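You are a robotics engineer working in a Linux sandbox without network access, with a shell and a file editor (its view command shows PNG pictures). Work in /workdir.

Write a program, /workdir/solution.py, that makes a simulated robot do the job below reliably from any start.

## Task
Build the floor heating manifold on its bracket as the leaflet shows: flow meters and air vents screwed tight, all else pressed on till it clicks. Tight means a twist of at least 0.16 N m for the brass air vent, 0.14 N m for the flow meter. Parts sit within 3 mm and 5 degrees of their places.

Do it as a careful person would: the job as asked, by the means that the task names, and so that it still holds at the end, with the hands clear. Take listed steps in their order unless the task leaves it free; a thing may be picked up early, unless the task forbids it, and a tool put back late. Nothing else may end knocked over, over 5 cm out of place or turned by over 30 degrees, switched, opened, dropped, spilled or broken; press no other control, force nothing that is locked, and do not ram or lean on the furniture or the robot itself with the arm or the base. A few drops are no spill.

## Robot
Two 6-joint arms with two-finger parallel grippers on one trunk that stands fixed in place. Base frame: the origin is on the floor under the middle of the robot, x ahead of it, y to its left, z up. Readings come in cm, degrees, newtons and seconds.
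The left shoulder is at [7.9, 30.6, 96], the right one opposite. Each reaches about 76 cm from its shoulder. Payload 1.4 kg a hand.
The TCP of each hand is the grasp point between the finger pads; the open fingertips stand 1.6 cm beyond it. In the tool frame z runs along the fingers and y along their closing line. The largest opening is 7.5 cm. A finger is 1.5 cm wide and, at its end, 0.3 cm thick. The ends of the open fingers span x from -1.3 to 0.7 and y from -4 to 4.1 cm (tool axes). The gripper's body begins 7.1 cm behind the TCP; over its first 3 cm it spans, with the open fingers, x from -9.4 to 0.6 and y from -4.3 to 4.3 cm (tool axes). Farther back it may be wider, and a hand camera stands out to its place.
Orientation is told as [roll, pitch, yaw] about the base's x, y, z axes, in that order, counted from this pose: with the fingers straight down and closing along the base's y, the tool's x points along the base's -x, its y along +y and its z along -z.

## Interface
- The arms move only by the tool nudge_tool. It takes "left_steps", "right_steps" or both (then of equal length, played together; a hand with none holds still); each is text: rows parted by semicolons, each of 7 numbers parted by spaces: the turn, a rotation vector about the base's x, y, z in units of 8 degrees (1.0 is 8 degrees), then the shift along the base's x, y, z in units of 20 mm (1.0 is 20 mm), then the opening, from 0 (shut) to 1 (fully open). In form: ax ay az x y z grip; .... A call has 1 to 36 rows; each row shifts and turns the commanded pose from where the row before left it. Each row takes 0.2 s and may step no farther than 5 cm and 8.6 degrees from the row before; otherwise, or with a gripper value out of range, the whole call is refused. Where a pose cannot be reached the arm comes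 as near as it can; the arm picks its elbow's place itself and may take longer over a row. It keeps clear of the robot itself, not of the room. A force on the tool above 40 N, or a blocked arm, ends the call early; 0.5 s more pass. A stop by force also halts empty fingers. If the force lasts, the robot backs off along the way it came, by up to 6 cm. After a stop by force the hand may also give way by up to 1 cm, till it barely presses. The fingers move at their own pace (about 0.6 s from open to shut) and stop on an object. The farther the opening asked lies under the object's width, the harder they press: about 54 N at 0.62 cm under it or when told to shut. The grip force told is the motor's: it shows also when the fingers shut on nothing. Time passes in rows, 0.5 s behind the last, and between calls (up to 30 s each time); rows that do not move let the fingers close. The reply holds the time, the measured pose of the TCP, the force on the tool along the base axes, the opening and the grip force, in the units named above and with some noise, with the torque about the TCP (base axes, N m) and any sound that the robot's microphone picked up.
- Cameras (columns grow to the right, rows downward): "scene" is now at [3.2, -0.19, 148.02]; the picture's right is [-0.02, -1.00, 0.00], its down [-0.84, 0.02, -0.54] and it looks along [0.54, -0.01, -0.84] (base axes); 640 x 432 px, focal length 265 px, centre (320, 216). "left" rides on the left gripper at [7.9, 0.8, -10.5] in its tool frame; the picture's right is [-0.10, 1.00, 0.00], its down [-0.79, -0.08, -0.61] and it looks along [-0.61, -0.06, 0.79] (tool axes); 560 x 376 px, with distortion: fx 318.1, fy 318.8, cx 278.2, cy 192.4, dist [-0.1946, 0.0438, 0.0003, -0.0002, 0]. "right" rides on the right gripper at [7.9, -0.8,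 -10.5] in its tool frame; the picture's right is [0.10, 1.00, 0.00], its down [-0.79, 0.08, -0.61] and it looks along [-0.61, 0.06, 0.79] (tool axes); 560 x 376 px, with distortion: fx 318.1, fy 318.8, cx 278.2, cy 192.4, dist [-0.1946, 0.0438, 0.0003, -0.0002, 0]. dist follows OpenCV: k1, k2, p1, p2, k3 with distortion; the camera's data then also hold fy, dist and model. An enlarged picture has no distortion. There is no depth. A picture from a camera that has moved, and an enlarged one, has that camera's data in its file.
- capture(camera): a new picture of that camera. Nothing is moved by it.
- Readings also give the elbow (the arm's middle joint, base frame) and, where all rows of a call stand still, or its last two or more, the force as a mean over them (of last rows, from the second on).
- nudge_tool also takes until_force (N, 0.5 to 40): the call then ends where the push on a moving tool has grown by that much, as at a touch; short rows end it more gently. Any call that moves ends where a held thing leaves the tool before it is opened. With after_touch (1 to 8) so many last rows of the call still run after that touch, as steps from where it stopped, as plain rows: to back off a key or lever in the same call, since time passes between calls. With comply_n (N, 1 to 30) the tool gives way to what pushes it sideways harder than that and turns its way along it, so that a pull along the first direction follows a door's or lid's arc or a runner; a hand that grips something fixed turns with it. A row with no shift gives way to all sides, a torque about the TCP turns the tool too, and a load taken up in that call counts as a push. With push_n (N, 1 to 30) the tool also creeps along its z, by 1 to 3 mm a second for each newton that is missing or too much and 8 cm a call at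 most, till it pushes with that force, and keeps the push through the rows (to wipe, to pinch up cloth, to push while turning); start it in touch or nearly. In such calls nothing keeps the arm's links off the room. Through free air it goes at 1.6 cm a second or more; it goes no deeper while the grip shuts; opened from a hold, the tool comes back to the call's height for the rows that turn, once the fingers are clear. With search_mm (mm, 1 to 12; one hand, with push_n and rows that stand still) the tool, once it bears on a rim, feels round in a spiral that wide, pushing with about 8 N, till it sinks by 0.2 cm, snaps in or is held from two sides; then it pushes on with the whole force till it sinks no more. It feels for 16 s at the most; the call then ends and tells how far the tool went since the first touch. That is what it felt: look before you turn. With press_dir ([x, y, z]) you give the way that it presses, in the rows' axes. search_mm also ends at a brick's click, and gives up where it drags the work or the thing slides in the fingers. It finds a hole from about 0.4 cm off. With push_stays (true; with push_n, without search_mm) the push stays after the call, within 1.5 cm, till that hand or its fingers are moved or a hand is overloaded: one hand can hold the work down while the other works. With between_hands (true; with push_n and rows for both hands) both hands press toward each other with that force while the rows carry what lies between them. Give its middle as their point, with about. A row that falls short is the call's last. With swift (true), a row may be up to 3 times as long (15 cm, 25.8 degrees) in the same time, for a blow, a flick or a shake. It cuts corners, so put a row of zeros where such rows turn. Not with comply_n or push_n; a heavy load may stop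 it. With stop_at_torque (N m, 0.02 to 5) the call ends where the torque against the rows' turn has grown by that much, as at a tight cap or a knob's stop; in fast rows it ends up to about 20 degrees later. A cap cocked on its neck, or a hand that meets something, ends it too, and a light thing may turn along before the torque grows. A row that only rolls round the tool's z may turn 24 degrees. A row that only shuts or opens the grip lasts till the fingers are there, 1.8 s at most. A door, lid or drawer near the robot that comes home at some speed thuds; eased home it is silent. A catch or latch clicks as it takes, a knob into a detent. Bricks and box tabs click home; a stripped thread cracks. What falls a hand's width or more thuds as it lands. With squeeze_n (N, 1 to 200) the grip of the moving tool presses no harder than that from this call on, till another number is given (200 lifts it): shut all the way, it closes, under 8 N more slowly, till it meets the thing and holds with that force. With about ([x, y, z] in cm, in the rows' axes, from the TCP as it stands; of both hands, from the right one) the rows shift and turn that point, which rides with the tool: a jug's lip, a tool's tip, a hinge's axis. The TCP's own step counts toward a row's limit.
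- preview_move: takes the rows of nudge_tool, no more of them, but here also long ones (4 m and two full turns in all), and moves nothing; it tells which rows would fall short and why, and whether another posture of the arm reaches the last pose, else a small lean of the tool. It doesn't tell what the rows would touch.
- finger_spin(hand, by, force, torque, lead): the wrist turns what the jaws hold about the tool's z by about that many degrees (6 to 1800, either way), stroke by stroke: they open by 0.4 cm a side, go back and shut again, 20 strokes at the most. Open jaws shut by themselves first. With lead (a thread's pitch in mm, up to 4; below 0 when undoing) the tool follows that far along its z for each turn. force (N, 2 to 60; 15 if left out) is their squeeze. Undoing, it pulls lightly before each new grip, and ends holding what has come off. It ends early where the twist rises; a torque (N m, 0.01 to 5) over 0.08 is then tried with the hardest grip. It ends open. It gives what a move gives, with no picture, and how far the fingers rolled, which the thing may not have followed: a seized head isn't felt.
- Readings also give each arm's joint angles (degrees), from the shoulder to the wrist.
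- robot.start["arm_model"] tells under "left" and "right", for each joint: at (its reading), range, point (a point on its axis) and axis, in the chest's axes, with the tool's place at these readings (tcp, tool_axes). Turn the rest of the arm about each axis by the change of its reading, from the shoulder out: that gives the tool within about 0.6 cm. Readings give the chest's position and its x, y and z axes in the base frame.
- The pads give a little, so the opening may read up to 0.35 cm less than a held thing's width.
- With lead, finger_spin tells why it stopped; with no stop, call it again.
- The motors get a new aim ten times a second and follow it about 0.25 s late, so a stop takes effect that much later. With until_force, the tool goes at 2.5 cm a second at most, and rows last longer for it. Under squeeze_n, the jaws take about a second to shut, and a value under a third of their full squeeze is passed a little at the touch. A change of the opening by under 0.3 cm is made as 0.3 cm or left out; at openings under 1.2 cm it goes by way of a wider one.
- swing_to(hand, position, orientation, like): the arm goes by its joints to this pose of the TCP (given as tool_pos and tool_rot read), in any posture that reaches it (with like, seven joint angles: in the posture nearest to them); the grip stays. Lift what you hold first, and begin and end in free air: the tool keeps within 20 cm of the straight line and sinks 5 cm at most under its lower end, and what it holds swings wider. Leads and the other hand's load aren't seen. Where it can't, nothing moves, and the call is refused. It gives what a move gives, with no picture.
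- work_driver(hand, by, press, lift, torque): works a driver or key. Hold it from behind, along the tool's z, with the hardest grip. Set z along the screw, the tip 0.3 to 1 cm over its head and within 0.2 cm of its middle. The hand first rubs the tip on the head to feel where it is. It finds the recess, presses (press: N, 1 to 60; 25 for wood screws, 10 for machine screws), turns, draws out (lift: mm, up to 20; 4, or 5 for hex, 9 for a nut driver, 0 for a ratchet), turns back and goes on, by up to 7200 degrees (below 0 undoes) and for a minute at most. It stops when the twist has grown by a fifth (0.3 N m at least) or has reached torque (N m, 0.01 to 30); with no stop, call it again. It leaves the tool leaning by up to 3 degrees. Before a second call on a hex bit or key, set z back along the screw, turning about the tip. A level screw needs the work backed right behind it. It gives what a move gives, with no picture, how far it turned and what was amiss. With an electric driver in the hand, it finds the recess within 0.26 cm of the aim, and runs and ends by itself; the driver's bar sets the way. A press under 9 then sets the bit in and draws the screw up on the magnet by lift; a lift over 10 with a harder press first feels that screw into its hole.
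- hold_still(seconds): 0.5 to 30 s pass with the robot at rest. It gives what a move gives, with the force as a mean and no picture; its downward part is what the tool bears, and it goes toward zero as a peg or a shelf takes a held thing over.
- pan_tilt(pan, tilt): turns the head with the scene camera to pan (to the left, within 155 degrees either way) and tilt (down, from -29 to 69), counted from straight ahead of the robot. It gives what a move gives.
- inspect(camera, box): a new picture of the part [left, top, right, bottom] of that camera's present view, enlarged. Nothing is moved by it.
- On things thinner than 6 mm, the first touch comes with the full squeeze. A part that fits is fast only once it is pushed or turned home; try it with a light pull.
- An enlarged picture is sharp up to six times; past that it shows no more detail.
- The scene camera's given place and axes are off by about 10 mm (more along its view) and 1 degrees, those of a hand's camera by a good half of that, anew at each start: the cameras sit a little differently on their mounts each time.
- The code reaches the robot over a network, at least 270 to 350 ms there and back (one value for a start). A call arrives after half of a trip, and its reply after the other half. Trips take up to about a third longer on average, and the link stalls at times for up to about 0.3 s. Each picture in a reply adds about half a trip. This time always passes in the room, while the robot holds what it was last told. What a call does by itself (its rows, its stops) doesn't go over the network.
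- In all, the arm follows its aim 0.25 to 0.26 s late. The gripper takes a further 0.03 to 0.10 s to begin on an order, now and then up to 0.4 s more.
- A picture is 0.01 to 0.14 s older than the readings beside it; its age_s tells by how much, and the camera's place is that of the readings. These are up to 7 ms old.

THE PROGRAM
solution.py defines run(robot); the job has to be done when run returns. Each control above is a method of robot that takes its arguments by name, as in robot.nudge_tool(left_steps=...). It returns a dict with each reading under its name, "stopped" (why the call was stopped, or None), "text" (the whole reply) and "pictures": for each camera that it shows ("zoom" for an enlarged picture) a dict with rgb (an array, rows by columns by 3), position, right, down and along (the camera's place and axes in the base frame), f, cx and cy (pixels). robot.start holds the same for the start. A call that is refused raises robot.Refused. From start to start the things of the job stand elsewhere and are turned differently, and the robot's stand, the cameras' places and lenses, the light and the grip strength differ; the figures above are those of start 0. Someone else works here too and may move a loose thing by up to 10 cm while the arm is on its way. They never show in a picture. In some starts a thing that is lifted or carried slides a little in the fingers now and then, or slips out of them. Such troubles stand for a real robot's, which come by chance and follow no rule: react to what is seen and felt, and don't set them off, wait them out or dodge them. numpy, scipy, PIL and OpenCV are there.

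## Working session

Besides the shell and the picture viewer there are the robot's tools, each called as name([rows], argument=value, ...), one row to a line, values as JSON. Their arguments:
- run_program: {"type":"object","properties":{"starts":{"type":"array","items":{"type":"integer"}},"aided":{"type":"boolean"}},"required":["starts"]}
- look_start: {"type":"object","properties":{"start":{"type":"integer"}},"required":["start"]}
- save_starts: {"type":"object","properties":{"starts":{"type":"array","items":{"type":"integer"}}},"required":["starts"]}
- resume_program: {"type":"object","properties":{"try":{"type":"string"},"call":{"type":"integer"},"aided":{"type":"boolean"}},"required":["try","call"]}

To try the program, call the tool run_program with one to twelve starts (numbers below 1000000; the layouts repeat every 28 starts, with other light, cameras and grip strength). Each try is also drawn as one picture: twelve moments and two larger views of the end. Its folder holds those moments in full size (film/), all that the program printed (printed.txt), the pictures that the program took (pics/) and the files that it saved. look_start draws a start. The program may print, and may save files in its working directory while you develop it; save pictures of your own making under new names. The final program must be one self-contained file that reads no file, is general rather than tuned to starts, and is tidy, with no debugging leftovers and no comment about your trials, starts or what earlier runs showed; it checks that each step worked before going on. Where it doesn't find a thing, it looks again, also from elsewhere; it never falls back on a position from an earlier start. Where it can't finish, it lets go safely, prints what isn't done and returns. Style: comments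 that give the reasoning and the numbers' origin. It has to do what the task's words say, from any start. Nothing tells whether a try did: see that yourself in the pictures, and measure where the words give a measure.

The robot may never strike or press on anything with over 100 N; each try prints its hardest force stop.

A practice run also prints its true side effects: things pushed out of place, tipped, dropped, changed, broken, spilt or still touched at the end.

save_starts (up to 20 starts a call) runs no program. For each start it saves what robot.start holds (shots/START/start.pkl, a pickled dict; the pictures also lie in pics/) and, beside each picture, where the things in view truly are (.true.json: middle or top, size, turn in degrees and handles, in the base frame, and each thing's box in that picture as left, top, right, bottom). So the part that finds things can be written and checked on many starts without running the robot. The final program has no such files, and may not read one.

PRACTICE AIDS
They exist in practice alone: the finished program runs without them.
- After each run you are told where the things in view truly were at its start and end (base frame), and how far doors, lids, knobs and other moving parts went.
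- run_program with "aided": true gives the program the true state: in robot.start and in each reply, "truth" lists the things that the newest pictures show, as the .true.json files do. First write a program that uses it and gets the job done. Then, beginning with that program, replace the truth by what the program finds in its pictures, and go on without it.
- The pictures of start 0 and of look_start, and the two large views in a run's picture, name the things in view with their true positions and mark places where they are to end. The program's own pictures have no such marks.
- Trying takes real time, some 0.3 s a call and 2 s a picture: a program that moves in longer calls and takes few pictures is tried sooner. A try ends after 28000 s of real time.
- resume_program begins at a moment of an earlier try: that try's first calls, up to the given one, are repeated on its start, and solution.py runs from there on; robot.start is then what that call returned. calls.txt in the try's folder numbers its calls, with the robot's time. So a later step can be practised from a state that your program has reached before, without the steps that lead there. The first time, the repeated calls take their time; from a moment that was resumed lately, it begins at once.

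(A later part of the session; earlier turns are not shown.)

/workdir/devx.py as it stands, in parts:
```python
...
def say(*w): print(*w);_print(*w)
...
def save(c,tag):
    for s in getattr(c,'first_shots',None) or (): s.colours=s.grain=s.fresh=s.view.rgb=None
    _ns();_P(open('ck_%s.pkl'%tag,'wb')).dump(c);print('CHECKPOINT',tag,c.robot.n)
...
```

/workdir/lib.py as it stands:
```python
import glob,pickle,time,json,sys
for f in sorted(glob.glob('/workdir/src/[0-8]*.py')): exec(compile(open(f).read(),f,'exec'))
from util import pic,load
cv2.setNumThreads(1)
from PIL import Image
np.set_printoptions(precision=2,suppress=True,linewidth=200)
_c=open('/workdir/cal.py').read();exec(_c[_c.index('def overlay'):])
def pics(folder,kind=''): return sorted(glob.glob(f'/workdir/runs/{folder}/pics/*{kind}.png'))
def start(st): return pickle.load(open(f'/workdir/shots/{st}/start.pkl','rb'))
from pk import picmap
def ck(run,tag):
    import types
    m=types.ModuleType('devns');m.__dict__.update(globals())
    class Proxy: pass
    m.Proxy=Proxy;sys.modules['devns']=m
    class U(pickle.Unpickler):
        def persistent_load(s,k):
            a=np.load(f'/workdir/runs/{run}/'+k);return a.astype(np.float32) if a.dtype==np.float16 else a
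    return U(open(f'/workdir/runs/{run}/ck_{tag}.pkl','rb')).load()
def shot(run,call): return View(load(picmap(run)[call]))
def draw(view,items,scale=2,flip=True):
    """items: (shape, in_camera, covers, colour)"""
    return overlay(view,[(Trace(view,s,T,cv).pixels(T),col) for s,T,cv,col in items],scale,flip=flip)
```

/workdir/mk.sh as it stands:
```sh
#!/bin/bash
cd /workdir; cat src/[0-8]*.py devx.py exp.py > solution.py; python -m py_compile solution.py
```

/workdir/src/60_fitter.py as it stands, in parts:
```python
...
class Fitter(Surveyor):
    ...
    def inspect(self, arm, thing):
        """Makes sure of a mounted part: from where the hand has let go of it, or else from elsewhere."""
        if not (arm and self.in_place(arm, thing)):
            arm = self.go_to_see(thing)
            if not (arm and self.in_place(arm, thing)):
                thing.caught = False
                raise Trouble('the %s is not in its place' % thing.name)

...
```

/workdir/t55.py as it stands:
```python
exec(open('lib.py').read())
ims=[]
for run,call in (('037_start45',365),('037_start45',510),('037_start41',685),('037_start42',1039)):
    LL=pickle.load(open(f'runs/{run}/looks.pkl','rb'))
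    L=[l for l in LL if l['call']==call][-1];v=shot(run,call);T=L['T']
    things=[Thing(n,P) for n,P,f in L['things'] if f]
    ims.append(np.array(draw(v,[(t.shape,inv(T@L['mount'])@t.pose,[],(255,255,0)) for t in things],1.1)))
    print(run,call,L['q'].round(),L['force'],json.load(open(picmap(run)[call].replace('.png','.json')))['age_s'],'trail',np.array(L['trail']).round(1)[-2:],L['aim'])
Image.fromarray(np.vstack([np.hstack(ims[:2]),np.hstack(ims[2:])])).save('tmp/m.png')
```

View /workdir/tmp/m.png

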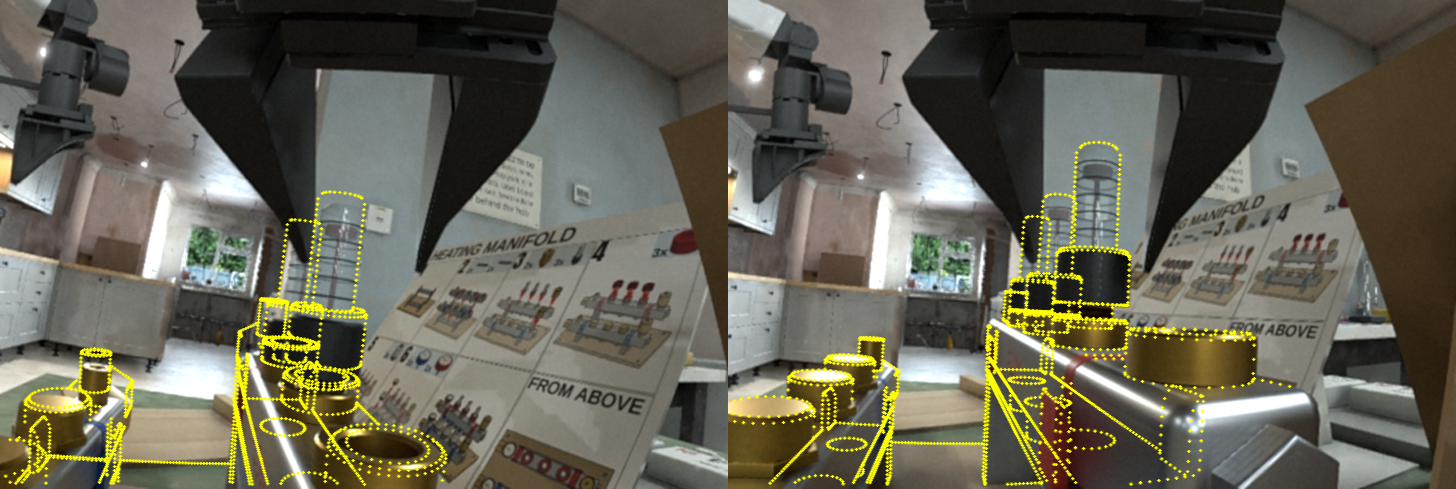

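```bash
cd /workdir; sed -i 's/1.1)))$/1.1))[:410,:610])/' t55.py; OMP_NUM_THREADS=1 timeout 550 python t55.py >/dev/null; grep -n -B3 -A12 "^\[365 " runs/037_start45/log.txt | cut -c1-130;  grep -n -B22 "^\[685 " runs/037_start41/log.txt | cut -c1-130 | head -30
```

```text
242-[359 808]   stroke right 1.0 60 67.5 -15.0
243-[361 818]   hand 0.73 1323 [ 0.04 -0.14 -0.02 -0.02 -0.06  0.04]
244-[363 821]   hand 0.75 1399 [-0.06  0.17  0.06  0.17  0.    0.15]
245:[365 824]   hand 0.29 1485 [ 0.24  0.06 -0.25 -0.37  0.08  0.17]
246-[369 832]   width 2.51
247-[370 836]   turned 83.17 False 0.07 2.51
248-[376 847]   width 2.51
249-[377 851]   turned 83.78 False 0.0 2.51
250-[382 860]   width 2.48
251-[383 864]   turned 85.12 False 0.03 2.51
252-[388 873]   width 2.51
253-[389 877]   turned 83.82 False 0.04 2.51
254-[395 888]   width 2.48
255-[396 891]   turned 82.77 False 0.08 2.48
256-[400 900]   width 2.51
257-[401 904]   turned 82.87 False 0.03 2.48
381-[648 1403] occupant collar 0.02 [ 0.    0.3  -0.09  3.23 -0.73  0.  ]
382-[649 1403] occupant collar 0.03 [-0.03  0.02  3.37 -0.57 -6.38 -0.  ]
383-[650 1403] occupant collar 0.05 [-0.06  0.17  3.27  3.   -4.55 -0.  ]
384-[653 1403] candidate collar 0.65 [44.35 -2.09 76.63] 117.75
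385-[655 1414]   hand 0.75 1009 [ 0.13  0.22  0.14  0.07  0.18 -0.1 ]
386-[655 1414] examined collar 0.49 0.67 [44.43 -2.12 76.04] 132.54 [(np.float64(0.48), 55), (np.float64(0.4), 41), (np.float64(0.
387-   TRUTH collar [([45.0, 3.7, 74.9], 0), ([46.2, -3.3, 75.8], 134), ([43.5, -2.1, 74.9], 0)] KNOWN [(array([44.43, -2.12, 75.7
388-[655 1414] plan 0.9 right collar [42.44 -1.15] 0.0 (0.3, 0.3, 3.2) 45 -22.5 22.5 7.5
389-[658 1428]   thing collar 0.76 92 [ 0.   -0.01 -0.08 -0.03  0.04 -0.   -0.02  0.09  0.    0.01  0.   -0.  ]
390-[660 1431]   thing collar 0.82 116 [-0.01  0.04 -0.04 -0.03  0.01  0.    0.02 -0.09  0.    0.01 -0.   -0.  ]
391-[662 1433]   thing collar 0.65 359 [ 0.01  0.    0.04 -0.03 -0.1   0.   -0.02 -0.   -0.    0.    0.01  0.  ]
392-[663 1436]   width 3.26
393-   [665] SAID ['heard: thud, thud']
394-[670 1452]   held 0.28 0.83 SLID [ 0.08  0.01 -0.02 -0.18  6.7   0.24]
395-[670 1452]   hand 0.79 858 [-0.62  0.27  0.01  0.14  0.46  0.7 ]
396-[670 1452]   off [-2.57 -0.4  -0.96 -3.85 11.28  0.89]
397-[675 1463]   held 0.62 0.75 SLID [ 0.14 -0.07 -0.27 -0.22 -1.02 -0.13]
398-[675 1463]   hand 0.81 756 [ 0.15  0.08  0.02  0.04 -0.23  0.27]
399-[675 1463]   off [-1.75 -0.16 -1.2  -0.45  3.26  1.57]
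400-[680 1474]   held 0.79 0.83  [ 0.1  -0.02 -0.14  0.    0.53 -0.17]
401-[680 1474]   hand 0.81 748 [-0.17  0.17 -0.15  0.15  0.37  0.39]
402-[680 1474]   off [-2.29  0.03 -1.08  0.34  4.8   1.12]
403:[685 1483]   held 0.79 0.84  [ 0.08 -0.01 -0.13  0.01  0.54 -0.11]
404:[685 1483]   hand 0.34 739 [-0.2   0.02 -0.09 -0.01  0.72  0.15]
405:[685 1483]   off [-2.04 -0.17 -0.72  0.23  3.98  0.13]
```

View /workdir/tmp/m.png

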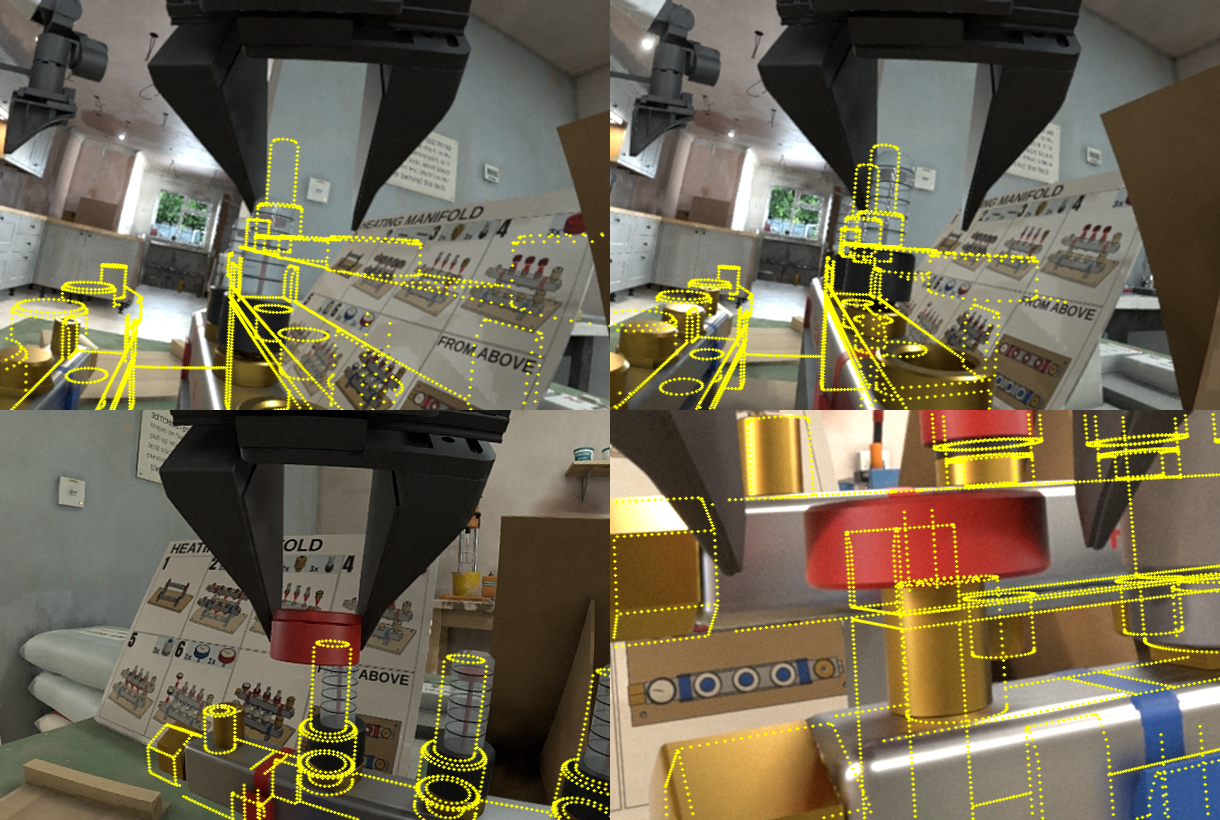

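```bash
cd /workdir; cat > exp.py <<'E'
def go(robot):
    def rd(r): say([l for l in r['text'].split('\n') if l.startswith('right') and 'allow' not in l and 'grip' not in l and 'finger' not in l])
    robot.capture(camera='right')
    rd(robot.hold_still(seconds=2));robot.capture(camera='right')
    robot.inspect(camera='scene',box=[260,110,440,230])
    for row in ('0 0 0 -.5 0 0 .52','0 0 0 -.5 0 0 .52','0 0 0 1 0 0 .52','0 0 0 0 0 .5 .52','0 0 0 0 0 -.5 .52'):
        rd(robot.nudge_tool(right_steps=row+';0 0 0 0 0 0 .52;0 0 0 0 0 0 .52'));robot.capture(camera='right')
E
./mk.sh
```

```text
(no output)
```

resume_program(try="037_start45", call=340, aided=true)

```text
start 45: the program ran to its end; ended at 784 s after 14 calls; force stops 3, the hardest at 42 N; side effects: none; picture: runs/043_start45/film.png
truly, at the start (base frame, cm): red flow bar middle [53.0, 31.8, 78.3], turned 24.0 degrees; blue return bar middle [56.2, 24.5, 78.3], turned 24.0 degrees; flow meter middle [62.9, -21.2, 78.6], turned -75.0 degrees; flow meter middle [64.5, -27.0, 78.6], turned -75.0 degrees; flow meter middle [66.0, -32.8, 78.6], turned -75.0 degrees; red locking collar middle [44.3, 4.1, 74.9], turned -94.0 degrees; red locking collar middle [44.5, -3.1, 74.9], turned -111.0 degrees; red locking collar middle [42.5, -14.9, 74.9], turned -82.0 degrees; brass air vent middle [57.1, -22.8, 78.3], turned -75.0 degrees; brass air vent middle [60.3, -34.3, 78.3], turned -75.0 degrees; white valve head middle [41.1, -20.8, 76.7], turned -79.0 degrees; white valve head middle [42.1, -30.2, 76.7], turned -104.0 degrees; white valve head middle [40.9, -39.6, 76.7], turned -94.0 degrees; red thermometer middle [50.8, -24.5, 75.8], turned -75.0 degrees; blue thermometer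 middle [54.0, -36.1, 75.8], turned -75.0 degrees; drilled parts block middle [58.4, -28.6, 75.1], turned -75.0 degrees
truly, at the end (base frame, cm): red flow bar middle [62.5, -0.7, 84.3], turned -90.0 degrees; blue return bar middle [52.5, -0.7, 80.3], turned -90.0 degrees; flow meter middle [62.5, -1.5, 89.5], turned -81.0 degrees; flow meter middle [64.5, -27.0, 78.6], turned -75.0 degrees; flow meter middle [62.5, 4.0, 89.0], turned -67.0 degrees; red locking collar middle [44.3, 4.1, 74.9], turned -94.0 degrees; red locking collar middle [44.5, -3.1, 74.9], turned -111.0 degrees; red locking collar middle [42.5, -14.9, 74.9], turned -82.0 degrees; brass air vent middle [57.1, -22.8, 78.3], turned -75.0 degrees; brass air vent middle [60.3, -34.3, 78.3], turned -75.0 degrees; white valve head middle [41.1, -20.8, 76.7], turned -79.0 degrees; white valve head middle [42.1, -30.2, 76.7], turned -104.0 degrees; white valve head middle [40.9, -39.6, 76.7], turned -94.0 degrees; red thermometer middle [50.8, -24.5, 75.8], turned -75.0 degrees; blue thermometer middle [54.0, -36.1, 75.8], turned -75.0 degrees; drilled parts block middle [58.4, -28.6, 75.1], turned -75.0 degrees
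['right_tool_pos: [63.55, -2.17, 87.01]', 'right_tool_rot: [7.6, -55.8, 61.5]', 'right_force: [4.1, 1.2, 0.1]', 'right_mean force: [4.49, 1.17, 0.08]', 'right_torque: [0.03, -0.02, -0.02]', 'right_joint angles: [17.4, 68.6, 0.0, 35.7, 34.0, 48.3, -31.5]', 'right_elbow: [31.4, -22.02, 105.6]']
['right_tool_pos: [63.5, -2.31, 87.6]', 'right_tool_rot: [2.2, -57.2, 65.7]', 'right_force: [-1.4, -0.6, -1.7]', 'right_mean force: [3.08, -0.78, 1.35]', 'right_torque: [0.04, 0.0, -0.02]', 'right_joint angles: [17.6, 63.5, 0.0, 45.3, 26.7, 49.3, -32.1]', 'right_elbow: [30.4, -22.28, 107.79]']
['right_tool_pos: [62.4, -2.5, 86.93]', 'right_tool_rot: [2.8, -56.4, 65.0]', 'right_force: [3.2, -0.1, -3.1]', 'right_mean force: [4.84, -0.14, -0.2]', 'right_torque: [0.04, 0.04, 0.03]', 'right_joint angles: [17.8, 60.3, 0.0, 52.5, 23.5, 50.0, -32.1]', 'right_elbow: [29.71, -22.38, 109.1]']
['right_tool_pos: [63.18, -2.21, 86.36]', 'right_tool_rot: [8.5, -54.8, 61.0]', 'right_force: [4.2, 0.1, -0.7]', 'right_mean force: [1.16, 0.62, -0.25]', 'right_torque: [-0.03, 0.0, -0.01]', 'right_joint angles: [17.5, 69.0, 0.0, 35.8, 34.8, 48.5, -31.9]', 'right_elbow: [31.41, -21.99, 105.5]']
['right_tool_pos: [63.75, -2.02, 88.14]', 'right_tool_rot: [6.1, -56.3, 63.0]', 'right_force: [4.9, 1.4, -0.3]', 'right_mean force: [3.28, 0.99, -0.03]', 'right_torque: [0.03, 0.01, 0.0]', 'right_joint angles: [17.5, 68.8, 0.0, 33.0, 35.8, 48.4, -32.0]', 'right_elbow: [31.41, -21.99, 105.5]']
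['right_tool_pos: [63.58, -2.06, 87.42]', 'right_tool_rot: [6.3, -56.2, 62.8]', 'right_force: [-4.1, -1.1, 0.0]', 'right_mean force: [-2.73, -0.95, 0.46]', 'right_torque: [-0.03, -0.04, -0.02]', 'right_joint angles: [17.5, 68.0, 0.0, 36.1, 33.7, 48.4, -32.0]', 'right_elbow: [31.2, -22.0, 105.89]']
```

```bash
cd /workdir; ls runs/043_start45/pics; python - <<'E'
import glob,cv2,numpy as np
from PIL import Image
fs=sorted(glob.glob('runs/043_start45/pics/*.png'));fs=[f for f in fs if '/000' not in f]
ims=[]
for f in fs:
    im=np.array(Image.open(f).convert('RGB'))
    if 'right' in f: im=im[::-1,::-1]
    im=cv2.resize(np.clip(im*1.3,0,255).astype(np.uint8),(400,268));cv2.putText(im,f.split('/')[-1],(4,16),0,.5,(255,255,0),2);ims.append(im)
while len(ims)%3: ims.append(ims[0]*0)
Image.fromarray(np.vstack([np.hstack(ims[i:i+3]) for i in range(0,len(ims),3)])).save('tmp/m.png')
E
```

```text
384_right.json
384_right.png
386_right.json
386_right.png
387_zoom.json
387_zoom.png
389_right.json
389_right.png
391_right.json
391_right.png
393_right.json
393_right.png
395_right.json
395_right.png
397_right.json
397_right.png
```

View /workdir/tmp/m.png

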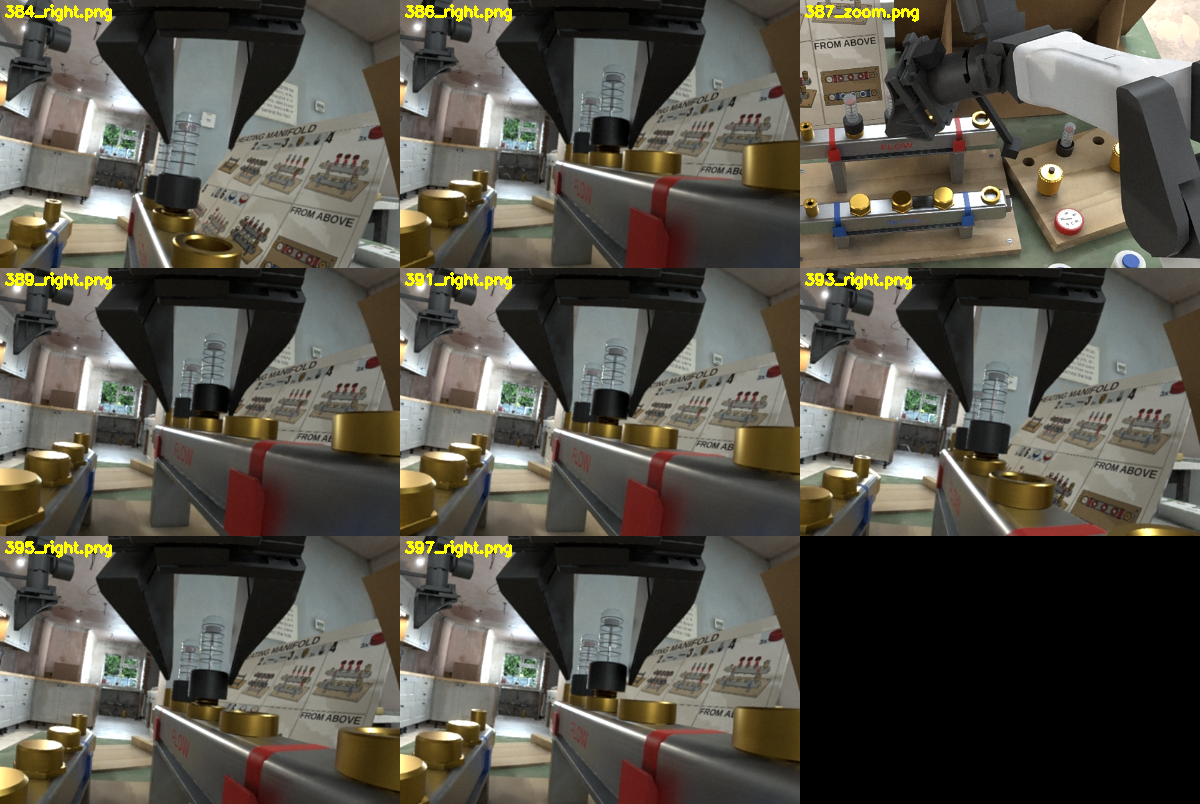

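```bash
cd /workdir && wc -l src/*.py && cat src/00_base.py src/10_shape.py src/20_view.py
```

```text
    85 src/00_base.py
   150 src/10_shape.py
   216 src/20_view.py
   170 src/25_models.py
   176 src/28_find.py
    61 src/30_chain.py
   216 src/40_arm.py
   136 src/45_plan.py
   155 src/50_cell.py
   187 src/55_survey.py
   324 src/60_fitter.py
   228 src/70_job.py
  2104 total
from collections import namedtuple
from contextlib import suppress
from functools import cache
from itertools import product

import cv2
import numpy as np
from scipy.spatial import ConvexHull, cKDTree
from scipy.spatial.transform import Rotation

UP = np.array([0.0, 0.0, 1.0])
FINGERS_DOWN = np.diag([-1.0, 1.0, -1.0])       # the tool's axes at roll = pitch = yaw = 0


# ---------------------------------------------------------------- poses (4 x 4, cm and degrees)

def rot(vector):
    """The rotation by a rotation vector in degrees."""
    return cv2.Rodrigues(np.radians(np.asarray(vector, float)))[0]


def rotvec(R):
    return np.degrees(Rotation.from_matrix(R).as_rotvec())


def pose(position=(0, 0, 0), R=None):
    T = np.eye(4)
    T[:3, 3] = position
    if R is not None:
        T[:3, :3] = R
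    return T


def flat(position, yaw=0.0):
    return pose(position, rot([0, 0, yaw]))


def inv(T):
    return pose(-T[:3, :3].T @ T[:3, 3], T[:3, :3].T)


def carry(T, points):
    return np.asarray(points, float) @ T[:3, :3].T + T[:3, 3]


def nudged(T, step, about=None):
    """T turned by step[3:] about a point (its own origin if none is given) and shifted by step[:3]."""
    about = T[:3, 3] if about is None else np.asarray(about, float)
    R = rot(step[3:])
    return pose(about - R @ about + step[:3], R) @ T


def lifted(T, height):
    return pose(height * UP) @ T


def gap(goal, T):
    """The step for nudged() that takes T to goal."""
    return np.r_[goal[:3, 3] - T[:3, 3], rotvec(goal[:3, :3] @ T[:3, :3].T)]


def norm(v):
    return float(np.linalg.norm(v))


def unit(v):
    return np.asarray(v, float) / np.linalg.norm(v, axis=-1, keepdims=True)


def yaw_of(T):
    return float(np.degrees(np.arctan2(T[1, 0], T[0, 0])))


def lean_of(T):
    return float(np.degrees(np.arccos(np.clip(T[2, 2], -1, 1))))


def wrap(angle):
    return (angle + 180.0) % 360.0 - 180.0


def attitude(azimuth, tilt):
    """Tool axes with a level closing line, the fingers raised by tilt from straight down toward azimuth."""
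    return rot([0, 0, azimuth]) @ rot([0, -tilt, 0]) @ FINGERS_DOWN


# ---------------------------------------------------------------- shapes: visible edges and solid bodies

class Shape:
    """Edges and coloured spots to look for in pictures, and convex solids that hide them and block the hand."""

    def __init__(self):
        self.lines, self.rings, self.cones, self.rods = [], [], [], []
        self.solids, self.corners, self.spots = [], [], {}
        self.slab = 0                           # so many of its first solids are slabs on which other things may lie

    def solid(self, corners):
        corners = np.asarray(corners, float)
        self.corners.append(corners)
        self.solids.append(np.unique(ConvexHull(corners).equations.round(7), axis=0))

    def outline(self, corners, closed=True):
        corners = np.asarray(corners, float)
        ends = np.roll(corners, -1, axis=0)
        self.lines += list(zip(corners, ends))[:len(corners) - (not closed)]

    def box(self, xs, ys, zs, edges='top sides bottom'):
        level = [[(xs[i], ys[j], z) for i, j in ((0, 0), (0, 1), (1, 1), (1, 0))] for z in zs]
        self.solid(level[0] + level[1])
        if 'bottom' in edges:
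            self.outline(level[0])
        if 'top' in edges:
            self.outline(level[1])
        if 'sides' in edges:
            self.lines += [(np.array(a, float), np.array(b, float)) for a, b in zip(*level)]

    def beam(self, size, radius, ys):
        """A square beam along y that stands on z = 0, with its long edges rounded."""
        inner, section = size / 2 - radius, []
        for quarter, (x, z) in enumerate(((1, 1), (-1, 1), (-1, -1), (1, -1))):
            self.rods.append((x * inner, size / 2 + z * inner, radius, ys))
            section += [(x * inner + radius * np.cos(a), size / 2 + z * inner + radius * np.sin(a))
                        for a in (quarter + np.arange(4) / 3) * np.pi / 2]
        self.solid([(x, y, z) for x, z in section for y in ys])

    def ring(self, radius, z, at=(0, 0), faces=None):
        """A circular edge. If it is rounded, give the (outward, upward) normals of its two faces: it then shows
        only where one of them is turned away."""
        self.rings.append((at[0], at[1], z, radius, faces))

    def paint(self, colour, point, normal=UP):
        self.spots.setdefault(colour, []).append(np.r_[point, normal])

    def paint_round(self, colour, radius, z, normal, at=(0, 0)):
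        """Spots all round; normal is given as (outward, upward)."""
        for a in np.arange(12) * np.pi / 6:
            out = np.array([np.cos(a), np.sin(a), 0])
            self.paint(colour, np.r_[at, z] + radius * out, normal[0] * out + normal[1] * UP)

    def lathe(self, profile, at=(0, 0), rings=None, rounded=()):
        """A turned body from (radius, z) pairs; rings names the pairs that show as edges (all if None)."""
        turn = np.arange(20) * np.pi / 10
        out = np.c_[np.cos(turn), np.sin(turn)]
        normals = unit(np.diff([(0, profile[0][1]), *profile, (0, profile[-1][1])], axis=0)[:, ::-1] * [1, -1])
        for i, (r, z) in enumerate(profile):
            if rings is None or i in rings or i in rounded:
                self.ring(r, z, at, normals[i:i + 2] if i in rounded else None)
        for (r0, z0), (r1, z1) in zip(profile, profile[1:]):
            if z1 > z0:
                self.cones.append((at[0], at[1], z0, r0, z1, r1))
                self.solid([(*(at + r * way), z) for r, z in ((r0, z0), (r1, z1)) for way in out])
                if r0 != r1:                    # upright planes round a chamfer keep distance() true beside it
                    self.solids[-1] = np.vstack([self.solids[-1], np.c_[out, 0 * turn, -out @ at - max(r0, r1)]])

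    def edges(self, eye, step):
        """Points along all edges as seen from eye, with their tangents and the number of their curve."""
        lines, curves = list(self.lines), []
        for x, y, z0, r0, z1, r1 in self.cones:
            slope = (r1 - r0) / (z1 - z0)
            cosine = (r0 + slope * (eye[2] - z0)) / max(np.hypot(eye[0] - x, eye[1] - y), 1e-6)
            if abs(cosine) < 1 and z1 - z0 > 0.25:
                for side in (-1, 1):
                    a = np.arctan2(eye[1] - y, eye[0] - x) + side * np.arccos(cosine)
                    lines.append([np.array([x + r * np.cos(a), y + r * np.sin(a), z])
                                  for r, z in ((r0, z0), (r1, z1))])
        for (x, z, r, ys), side in product(self.rods, (-1, 1)):
            a = np.arctan2(eye[2] - z, eye[0] - x) + side * np.arccos(r / max(np.hypot(eye[0] - x, eye[2] - z), r))
            lines.append([np.array([x + r * np.cos(a), y, z + r * np.sin(a)]) for y in ys])
        for a, b in lines:
            n = max(2, int(norm(b - a) / step))
            share = (np.arange(n)[:, None] + 0.5) / n
            curves.append((a + share * (b - a), np.tile(unit(b - a), (n, 1))))
        for x, y, z, r, faces in self.rings:
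            n = max(10, int(2 * np.pi * r / step))
            a = np.arctan2(y - eye[1], x - eye[0]) + (np.arange(n) + 0.5) * 2 * np.pi / n
            if faces is not None:
                outward = (eye[0] - x) * np.cos(a) + (eye[1] - y) * np.sin(a) - r
                a = a[np.prod([out * outward + up * (eye[2] - z) for out, up in faces], axis=0) < 0]
            curves.append((np.c_[x + r * np.cos(a), y + r * np.sin(a), 0 * a + z], np.c_[-np.sin(a), np.cos(a), 0 * a]))
        return (np.vstack([c[0] for c in curves]), np.vstack([c[1] for c in curves]),
                np.concatenate([np.full(len(c[0]), i) for i, c in enumerate(curves)]))

    def hides(self, points, eye, grow=-0.02):
        """Which points lie behind a solid, seen from eye (all in this shape's frame)."""
        hidden = np.zeros(len(points), bool)
        rays = eye - points
        lengths = np.einsum('ij,ij->i', rays, rays)
        for planes, corners in zip(self.solids, self.corners):
            middle = corners.mean(0)
            share = np.clip(np.einsum('ij,ij->i', middle - points, rays) / lengths, 0, 1)
            reach = np.linalg.norm(corners - middle, axis=1).max() + 2 * abs(grow)
            near = ~hidden & (np.linalg.norm(points + share[:, None] * rays - middle, axis=1) < reach)
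            if near.any():
                outside = points[near] @ planes[:, :3].T + planes[:, 3] - grow
                rate = rays[near] @ planes[:, :3].T
                cut = -outside / np.where(np.abs(rate) < 1e-9, 1e-9, rate)
                enter = np.where(rate <= -1e-9, cut, 0).max(1)
                leave = np.where(rate > -1e-9, cut, 1).min(1)
                hidden[near] = leave > enter
        return hidden

    @cache
    def bounds(self):
        points = np.vstack(self.corners)
        return points.min(0), points.max(0)

    def middle(self, T=np.eye(4)):
        return carry(T, np.mean(self.bounds(), axis=0))

    def size(self):
        return np.ptp(self.bounds(), axis=0).max()

    def large(self):
        return self.size() > 10

    def colour(self):
        return next(iter(self.spots))

    def heart(self):
        """The middle of its main colour."""
        return np.mean(self.spots[self.colour()], axis=0)[:3]

    @cache
    def hull(self):
        """Points on the solids, a centimetre or less apart along their outer edges."""
        points = np.vstack(self.corners)
        outer = points[ConvexHull(points).vertices]
        if not self.large():
            return outer
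        return np.vstack([np.linspace(p, p * [1, 0, 1], 16) for p in outer] + [points[::3]])

    def distance(self, points):
        """About how far each point lies outside the solids (negative within)."""
        return np.min([(points @ planes[:, :3].T + planes[:, 3]).max(1) for planes in self.solids], axis=0)


# ---------------------------------------------------------------- pictures, and fitting shapes to them

class View:
    """One picture with its lens; read is the camera's pose as the robot tells it."""

    def __init__(self, picture):
        self.rgb = np.asarray(picture['rgb'])
        self.height, self.width = self.rgb.shape[:2]
        axes = np.array([picture['right'], picture['down'], picture['along']], float).T
        self.read = pose(picture['position'], Rotation.from_matrix(axes).as_matrix())
        self.focal = np.array([picture['f'], picture.get('fy', picture['f'])], float)
        # The told centre counts from the picture's corner, pixel indices from the first pixel's middle.
        self.centre = np.array([picture['cx'], picture['cy']], float) - 0.5
        self.dist = np.array(picture['dist'], float) if 'dist' in picture else None
        self.smooth = cv2.GaussianBlur(self.rgb.astype(np.float32), (0, 0), 0.8)

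    def project(self, points):
        """Pixels of points given in the camera's frame."""
        xy = points[..., :2] / np.maximum(points[..., 2:], 0.1)
        if self.dist is not None:
            k1, k2, p1, p2, k3 = self.dist
            x, y = xy[..., 0], xy[..., 1]
            r2 = x * x + y * y
            k = 1 + r2 * (k1 + r2 * (k2 + r2 * k3))
            xy = np.stack([x * k + 2 * p1 * x * y + p2 * (r2 + 2 * x * x),
                           y * k + p1 * (r2 + 2 * y * y) + 2 * p2 * x * y], -1)
        return xy * self.focal + self.centre

    def rays(self, pixels):
        """Directions in the camera's frame through these pixels."""
        xy = (np.asarray(pixels, float).reshape(-1, 2) - self.centre) / self.focal
        if self.dist is not None:
            xy = cv2.undistortPoints(xy[:, None], np.eye(3), self.dist)[:, 0]
        return np.c_[xy, np.ones(len(xy))]

    def box_round(self, point, width):
        """The part of the picture that is about so many cm wide round a point in the camera's frame."""
        whole = np.array([self.width, self.height])
        size = whole * min(width * self.focal[0] / point[2] / self.width, 1)
        corner = np.clip(self.project(point) - size / 2, 0, whole - size)
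        return [int(v) for v in (*corner, *(corner + size))]

    def grain(self, blur):
        """At each pixel the direction of the edge there (cosine and sine of twice its angle), faded where weak."""
        image = cv2.GaussianBlur(self.smooth, (0, 0), blur)
        level = image.mean(2, keepdims=True) + 25
        gx, gy = (cv2.Sobel(image, cv2.CV_32F, *d, scale=0.125) / level for d in ((1, 0), (0, 1)))
        power = (gx * gx + gy * gy).sum(2) + (0.06 / blur) ** 2
        return np.dstack([(gx * gx - gy * gy).sum(2) / power, 2 * (gx * gy).sum(2) / power]).astype(np.float32)

    def inside(self, pixels, margin=2):
        return np.all((pixels > margin) & (pixels < np.array([self.width, self.height]) - 1 - margin), axis=-1)

    def sample(self, image, pixels):
        pixels = np.asarray(pixels, np.float32)
        return cv2.remap(image, pixels[..., 0], pixels[..., 1], cv2.INTER_LINEAR,
                         borderMode=cv2.BORDER_REPLICATE)


class Trace:
    """The edge points of one shape that a view can see."""

    def __init__(self, view, shape, in_camera, covers=(), spacing=4.0):
        """in_camera is the shape's pose in the camera's frame; covers holds (shape, such a pose, margin)."""
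        self.view = view
        eye = inv(in_camera)[:3, 3]
        middle = np.vstack(shape.corners).mean(0)
        points, tangents, curve = shape.edges(eye, spacing * norm(eye - middle) / view.focal[0])
        seen = carry(in_camera, points)
        keep = (seen[:, 2] > 2) & view.inside(view.project(seen), 3)
        keep[keep] = ~shape.hides(points[keep], eye)
        for cover, cover_pose, margin in covers:
            back = inv(cover_pose)
            keep[keep] = ~cover.hides(carry(back, seen[keep]), back[:3, 3], margin)
        self.points, self.tangents, self.curve = points[keep], tangents[keep], curve[keep]
        # Where edges crowd together, as on circles seen from the side, they share one vote.
        pixels = self.pixels(in_camera)
        self.votes = 1 / cKDTree(pixels).query_ball_point(pixels, 0.7 * spacing, return_length=True)
        if len(self) and not shape.large():
            # So do those of one direction: else long rims would outvote the short flanks that tell a part's distance.
            normals = self.normals(in_camera)
            votes = self.votes / ((normals @ normals.T) ** 4 @ self.votes)
            self.votes = votes * self.votes.sum() / votes.sum()

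    def __len__(self):
        return len(self.points)

    def pixels(self, in_camera):
        return self.view.project(carry(in_camera, self.points))

    def normals(self, in_camera):
        along = self.view.project(carry(in_camera, self.points + 0.01 * self.tangents)) - self.pixels(in_camera)
        return unit(along[:, ::-1] * [1, -1] + 1e-12)

    def snap(self, in_camera, reach):
        """For each point the nearest clear edge across its curve: pixel, normal and a weight from 0 to 1."""
        pixels, normals = self.pixels(in_camera), self.normals(in_camera)
        offsets = np.arange(-reach - 1.5, reach + 1.6, 0.5)
        across = pixels[:, None] + offsets[None, :, None] * normals[:, None]
        along = normals[:, None, ::-1] * [1, -1]
        colour = sum(self.view.sample(self.view.smooth, across + s * along) for s in (-1.3, 0, 1.3)) / 3
        # Neighbours on one curve share their evidence, which lifts faint edges out of the grain.
        shared = colour.copy()
        close = (np.diff(self.curve) == 0) & (np.linalg.norm(np.diff(pixels, axis=0), axis=1) < 8)
        both = np.r_[False, close] & np.r_[close, False]
        shared[both] = (np.roll(colour, 1, 0)[both] + 2 * colour[both] + np.roll(colour, -1, 0)[both]) / 4
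        # Contrast relative to brightness, so that dark and bright edges count alike.
        slope = (shared[:, 2:] - shared[:, :-2]) / (shared[:, 1:-1].mean(2, keepdims=True) + 25)
        strength = np.linalg.norm(slope, axis=2)
        offsets = offsets[2:-2]
        left, middle, right = strength[:, :-2], strength[:, 1:-1], strength[:, 2:]
        merit = np.where((middle >= left) & (middle > right), middle / (middle + 0.08), 0)
        best = np.argmax(merit * np.exp(-0.7 * (offsets / reach) ** 2), axis=1)
        rows = np.arange(len(best))
        a, b, c = left[rows, best], middle[rows, best], right[rows, best]
        shift = offsets[best] + 0.5 * np.clip(0.5 * (a - c) / np.minimum(a - 2 * b + c, -1e-9), -0.5, 0.5)
        weight = np.where(merit[rows, best] > 0, b * b / (b * b + 0.035 ** 2), 0)
        return pixels + shift[:, None] * normals, normals, weight


class Sight:
    """A shape expected in a view; place(x) gives its pose in the camera's frame for the unknowns x."""

    def __init__(self, view, shape, place, covers=()):
        self.view, self.shape, self.place, self.covers = view, shape, place, covers

    def trace(self, x, spacing=4.0):
        covers = self.covers(x) if callable(self.covers) else self.covers
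        return Trace(self.view, self.shape, self.place(x), covers, spacing)

    def slopes(self, trace, x, sigma):
        """The trace's pixels, and how they move for one sigma of each unknown."""
        pixels = trace.pixels(self.place(x))
        moved = [trace.pixels(self.place(x + 1e-3 * step)) for step in np.diag(sigma)]
        return pixels, (np.stack(moved, -1) - pixels[..., None]) / 1e-3


class Fit:
    """The unknowns x (zero give or take sigma) that lay the sights' edges on those of the pictures."""

    def __init__(self, sights, sigma, search=True):
        self.sights, self.sigma = sights, np.asarray(sigma, float)
        starts, reach = self.search() if search else ([np.zeros(len(sigma))], 5.0)
        tried = [self.refine(x, [reach, 0.7 * reach, 0.5 * reach]) for x in starts] if len(starts) > 1 else []
        x = max(tried, key=lambda t: t[1] - 0.004 * norm(t[0] / self.sigma) ** 2)[0] if tried else starts[0]
        reaches = [r for r in (reach, 0.7 * reach) if r > 4 and not tried] + [4, 3, 2.5, 2, 2]
        self.x, self.support, self.count, self.cov = self.refine(x, reaches)

    def search(self, span=2.6, budget=40000):
        """Scores a grid over the prior, finest where the edges move most; gives its best distinct peaks."""
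        zero = np.zeros(len(self.sigma))
        traces = [(sight, sight.trace(zero)) for sight in self.sights]
        thin = max(1, sum(trace.votes.sum() for _, trace in traces) / 160)
        terms = []
        for sight, trace in traces:
            if len(trace):
                pixels, slopes = sight.slopes(trace, zero, self.sigma)
                some = np.unique(np.cumsum(trace.votes) // thin, return_index=True)[1]
                terms.append((sight.view, pixels[some], slopes[some], trace.normals(sight.place(zero))[some]))
        if not terms:
            return [zero], 5.0
        across = np.vstack([np.einsum('ni,nik->nk', normals, slopes) for _, _, slopes, normals in terms])
        power, axes = np.linalg.eigh(across.T @ across / len(across))
        swing, pitch = np.sqrt(np.maximum(power, 1e-9)), 1.5
        while np.prod(2 * np.floor(span * swing / pitch + 0.5) + 1) > budget:
            pitch *= 1.1
        ticks = [np.arange(-n, n + 1) * pitch / s for s, n in zip(swing, np.floor(span * swing / pitch + 0.5))]
        grid = np.stack(np.meshgrid(*ticks, indexing='ij'), -1).reshape(-1, len(swing))
        grid = grid[np.linalg.norm(grid, axis=1) < span + 1.0]
        units = (grid @ axes.T).astype(np.float32)
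        score = np.zeros(len(grid))
        for view, pixels, slopes, normals in terms:
            field = view.grain(max(1.0, 0.8 * pitch))
            nx, ny = normals.T
            along = np.c_[nx * nx - ny * ny, 2 * nx * ny].astype(np.float32).ravel()
            for i in range(0, len(grid), 8000):
                at = (units[i:i + 8000] @ slopes.reshape(-1, len(swing)).T.astype(np.float32)
                      + pixels.ravel().astype(np.float32)).reshape(-1, len(pixels), 2)
                score[i:i + 8000] += cv2.remap(field, at, None, cv2.INTER_NEAREST).reshape(len(at), -1) @ along
        score = score / len(across) - 0.003 * (grid ** 2).sum(1)
        starts, best = [], score.max()
        while len(starts) < 4 and score.max() >= best - 0.3 * abs(best):
            k = np.argmax(score)
            starts.append(units[k] * self.sigma)
            score[np.linalg.norm((grid - grid[k]) * swing, axis=1) < 2.2 * pitch] = -np.inf
        return starts, max(5.0, 2.2 * pitch)

    def refine(self, x, reaches):
        """Gauss-Newton on snapped edges; also gives the share of the edges found, their number and x's covariance."""
        x = np.array(x, float)
        for turn, reach in enumerate(reaches):
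            if turn % 3 == 0:
                traces = [(sight, sight.trace(x)) for sight in self.sights]
            rows, misses, weights, votes, noise = [np.zeros((0, len(x)))], [[]], [[]], [[]], [[]]
            for sight, trace in traces:
                if len(trace):
                    in_camera = sight.place(x)
                    found, normals, weight = trace.snap(in_camera, reach)
                    pixels, slopes = sight.slopes(trace, x, self.sigma)
                    rows.append(np.einsum('ni,nik->nk', normals, slopes))
                    misses.append(np.einsum('ni,ni->n', normals, found - pixels))
                    weights.append(weight * trace.votes)
                    votes.append(trace.votes)
                    # The models are good to about 0.3 mm, which is more pixels the closer the view.
                    noise.append(np.hypot(0.8, 0.03 * sight.view.focal[0] / carry(in_camera, trace.points)[:, 2]))
            rows, misses, weights, votes, noise = np.vstack(rows), *map(np.concatenate, (misses, weights, votes, noise))
            step = np.zeros(len(x))
            for _ in range(3):
                trust = weights / (1 + ((misses - rows @ step) / (0.5 * reach)) ** 2) ** 2 / noise ** 2
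                information = rows.T @ (rows * trust[:, None]) + np.eye(len(x))
                step = np.linalg.solve(information, rows.T @ (trust * misses) - x / self.sigma)
            x = x + step * self.sigma
        hits = weights * np.exp(-0.5 * ((misses - rows @ step) / np.maximum(1.0, 0.4 * noise)) ** 2)
        return x, hits.sum() / max(votes.sum(), 1), len(hits), np.linalg.inv(information) * np.outer(self.sigma, self.sigma)
```

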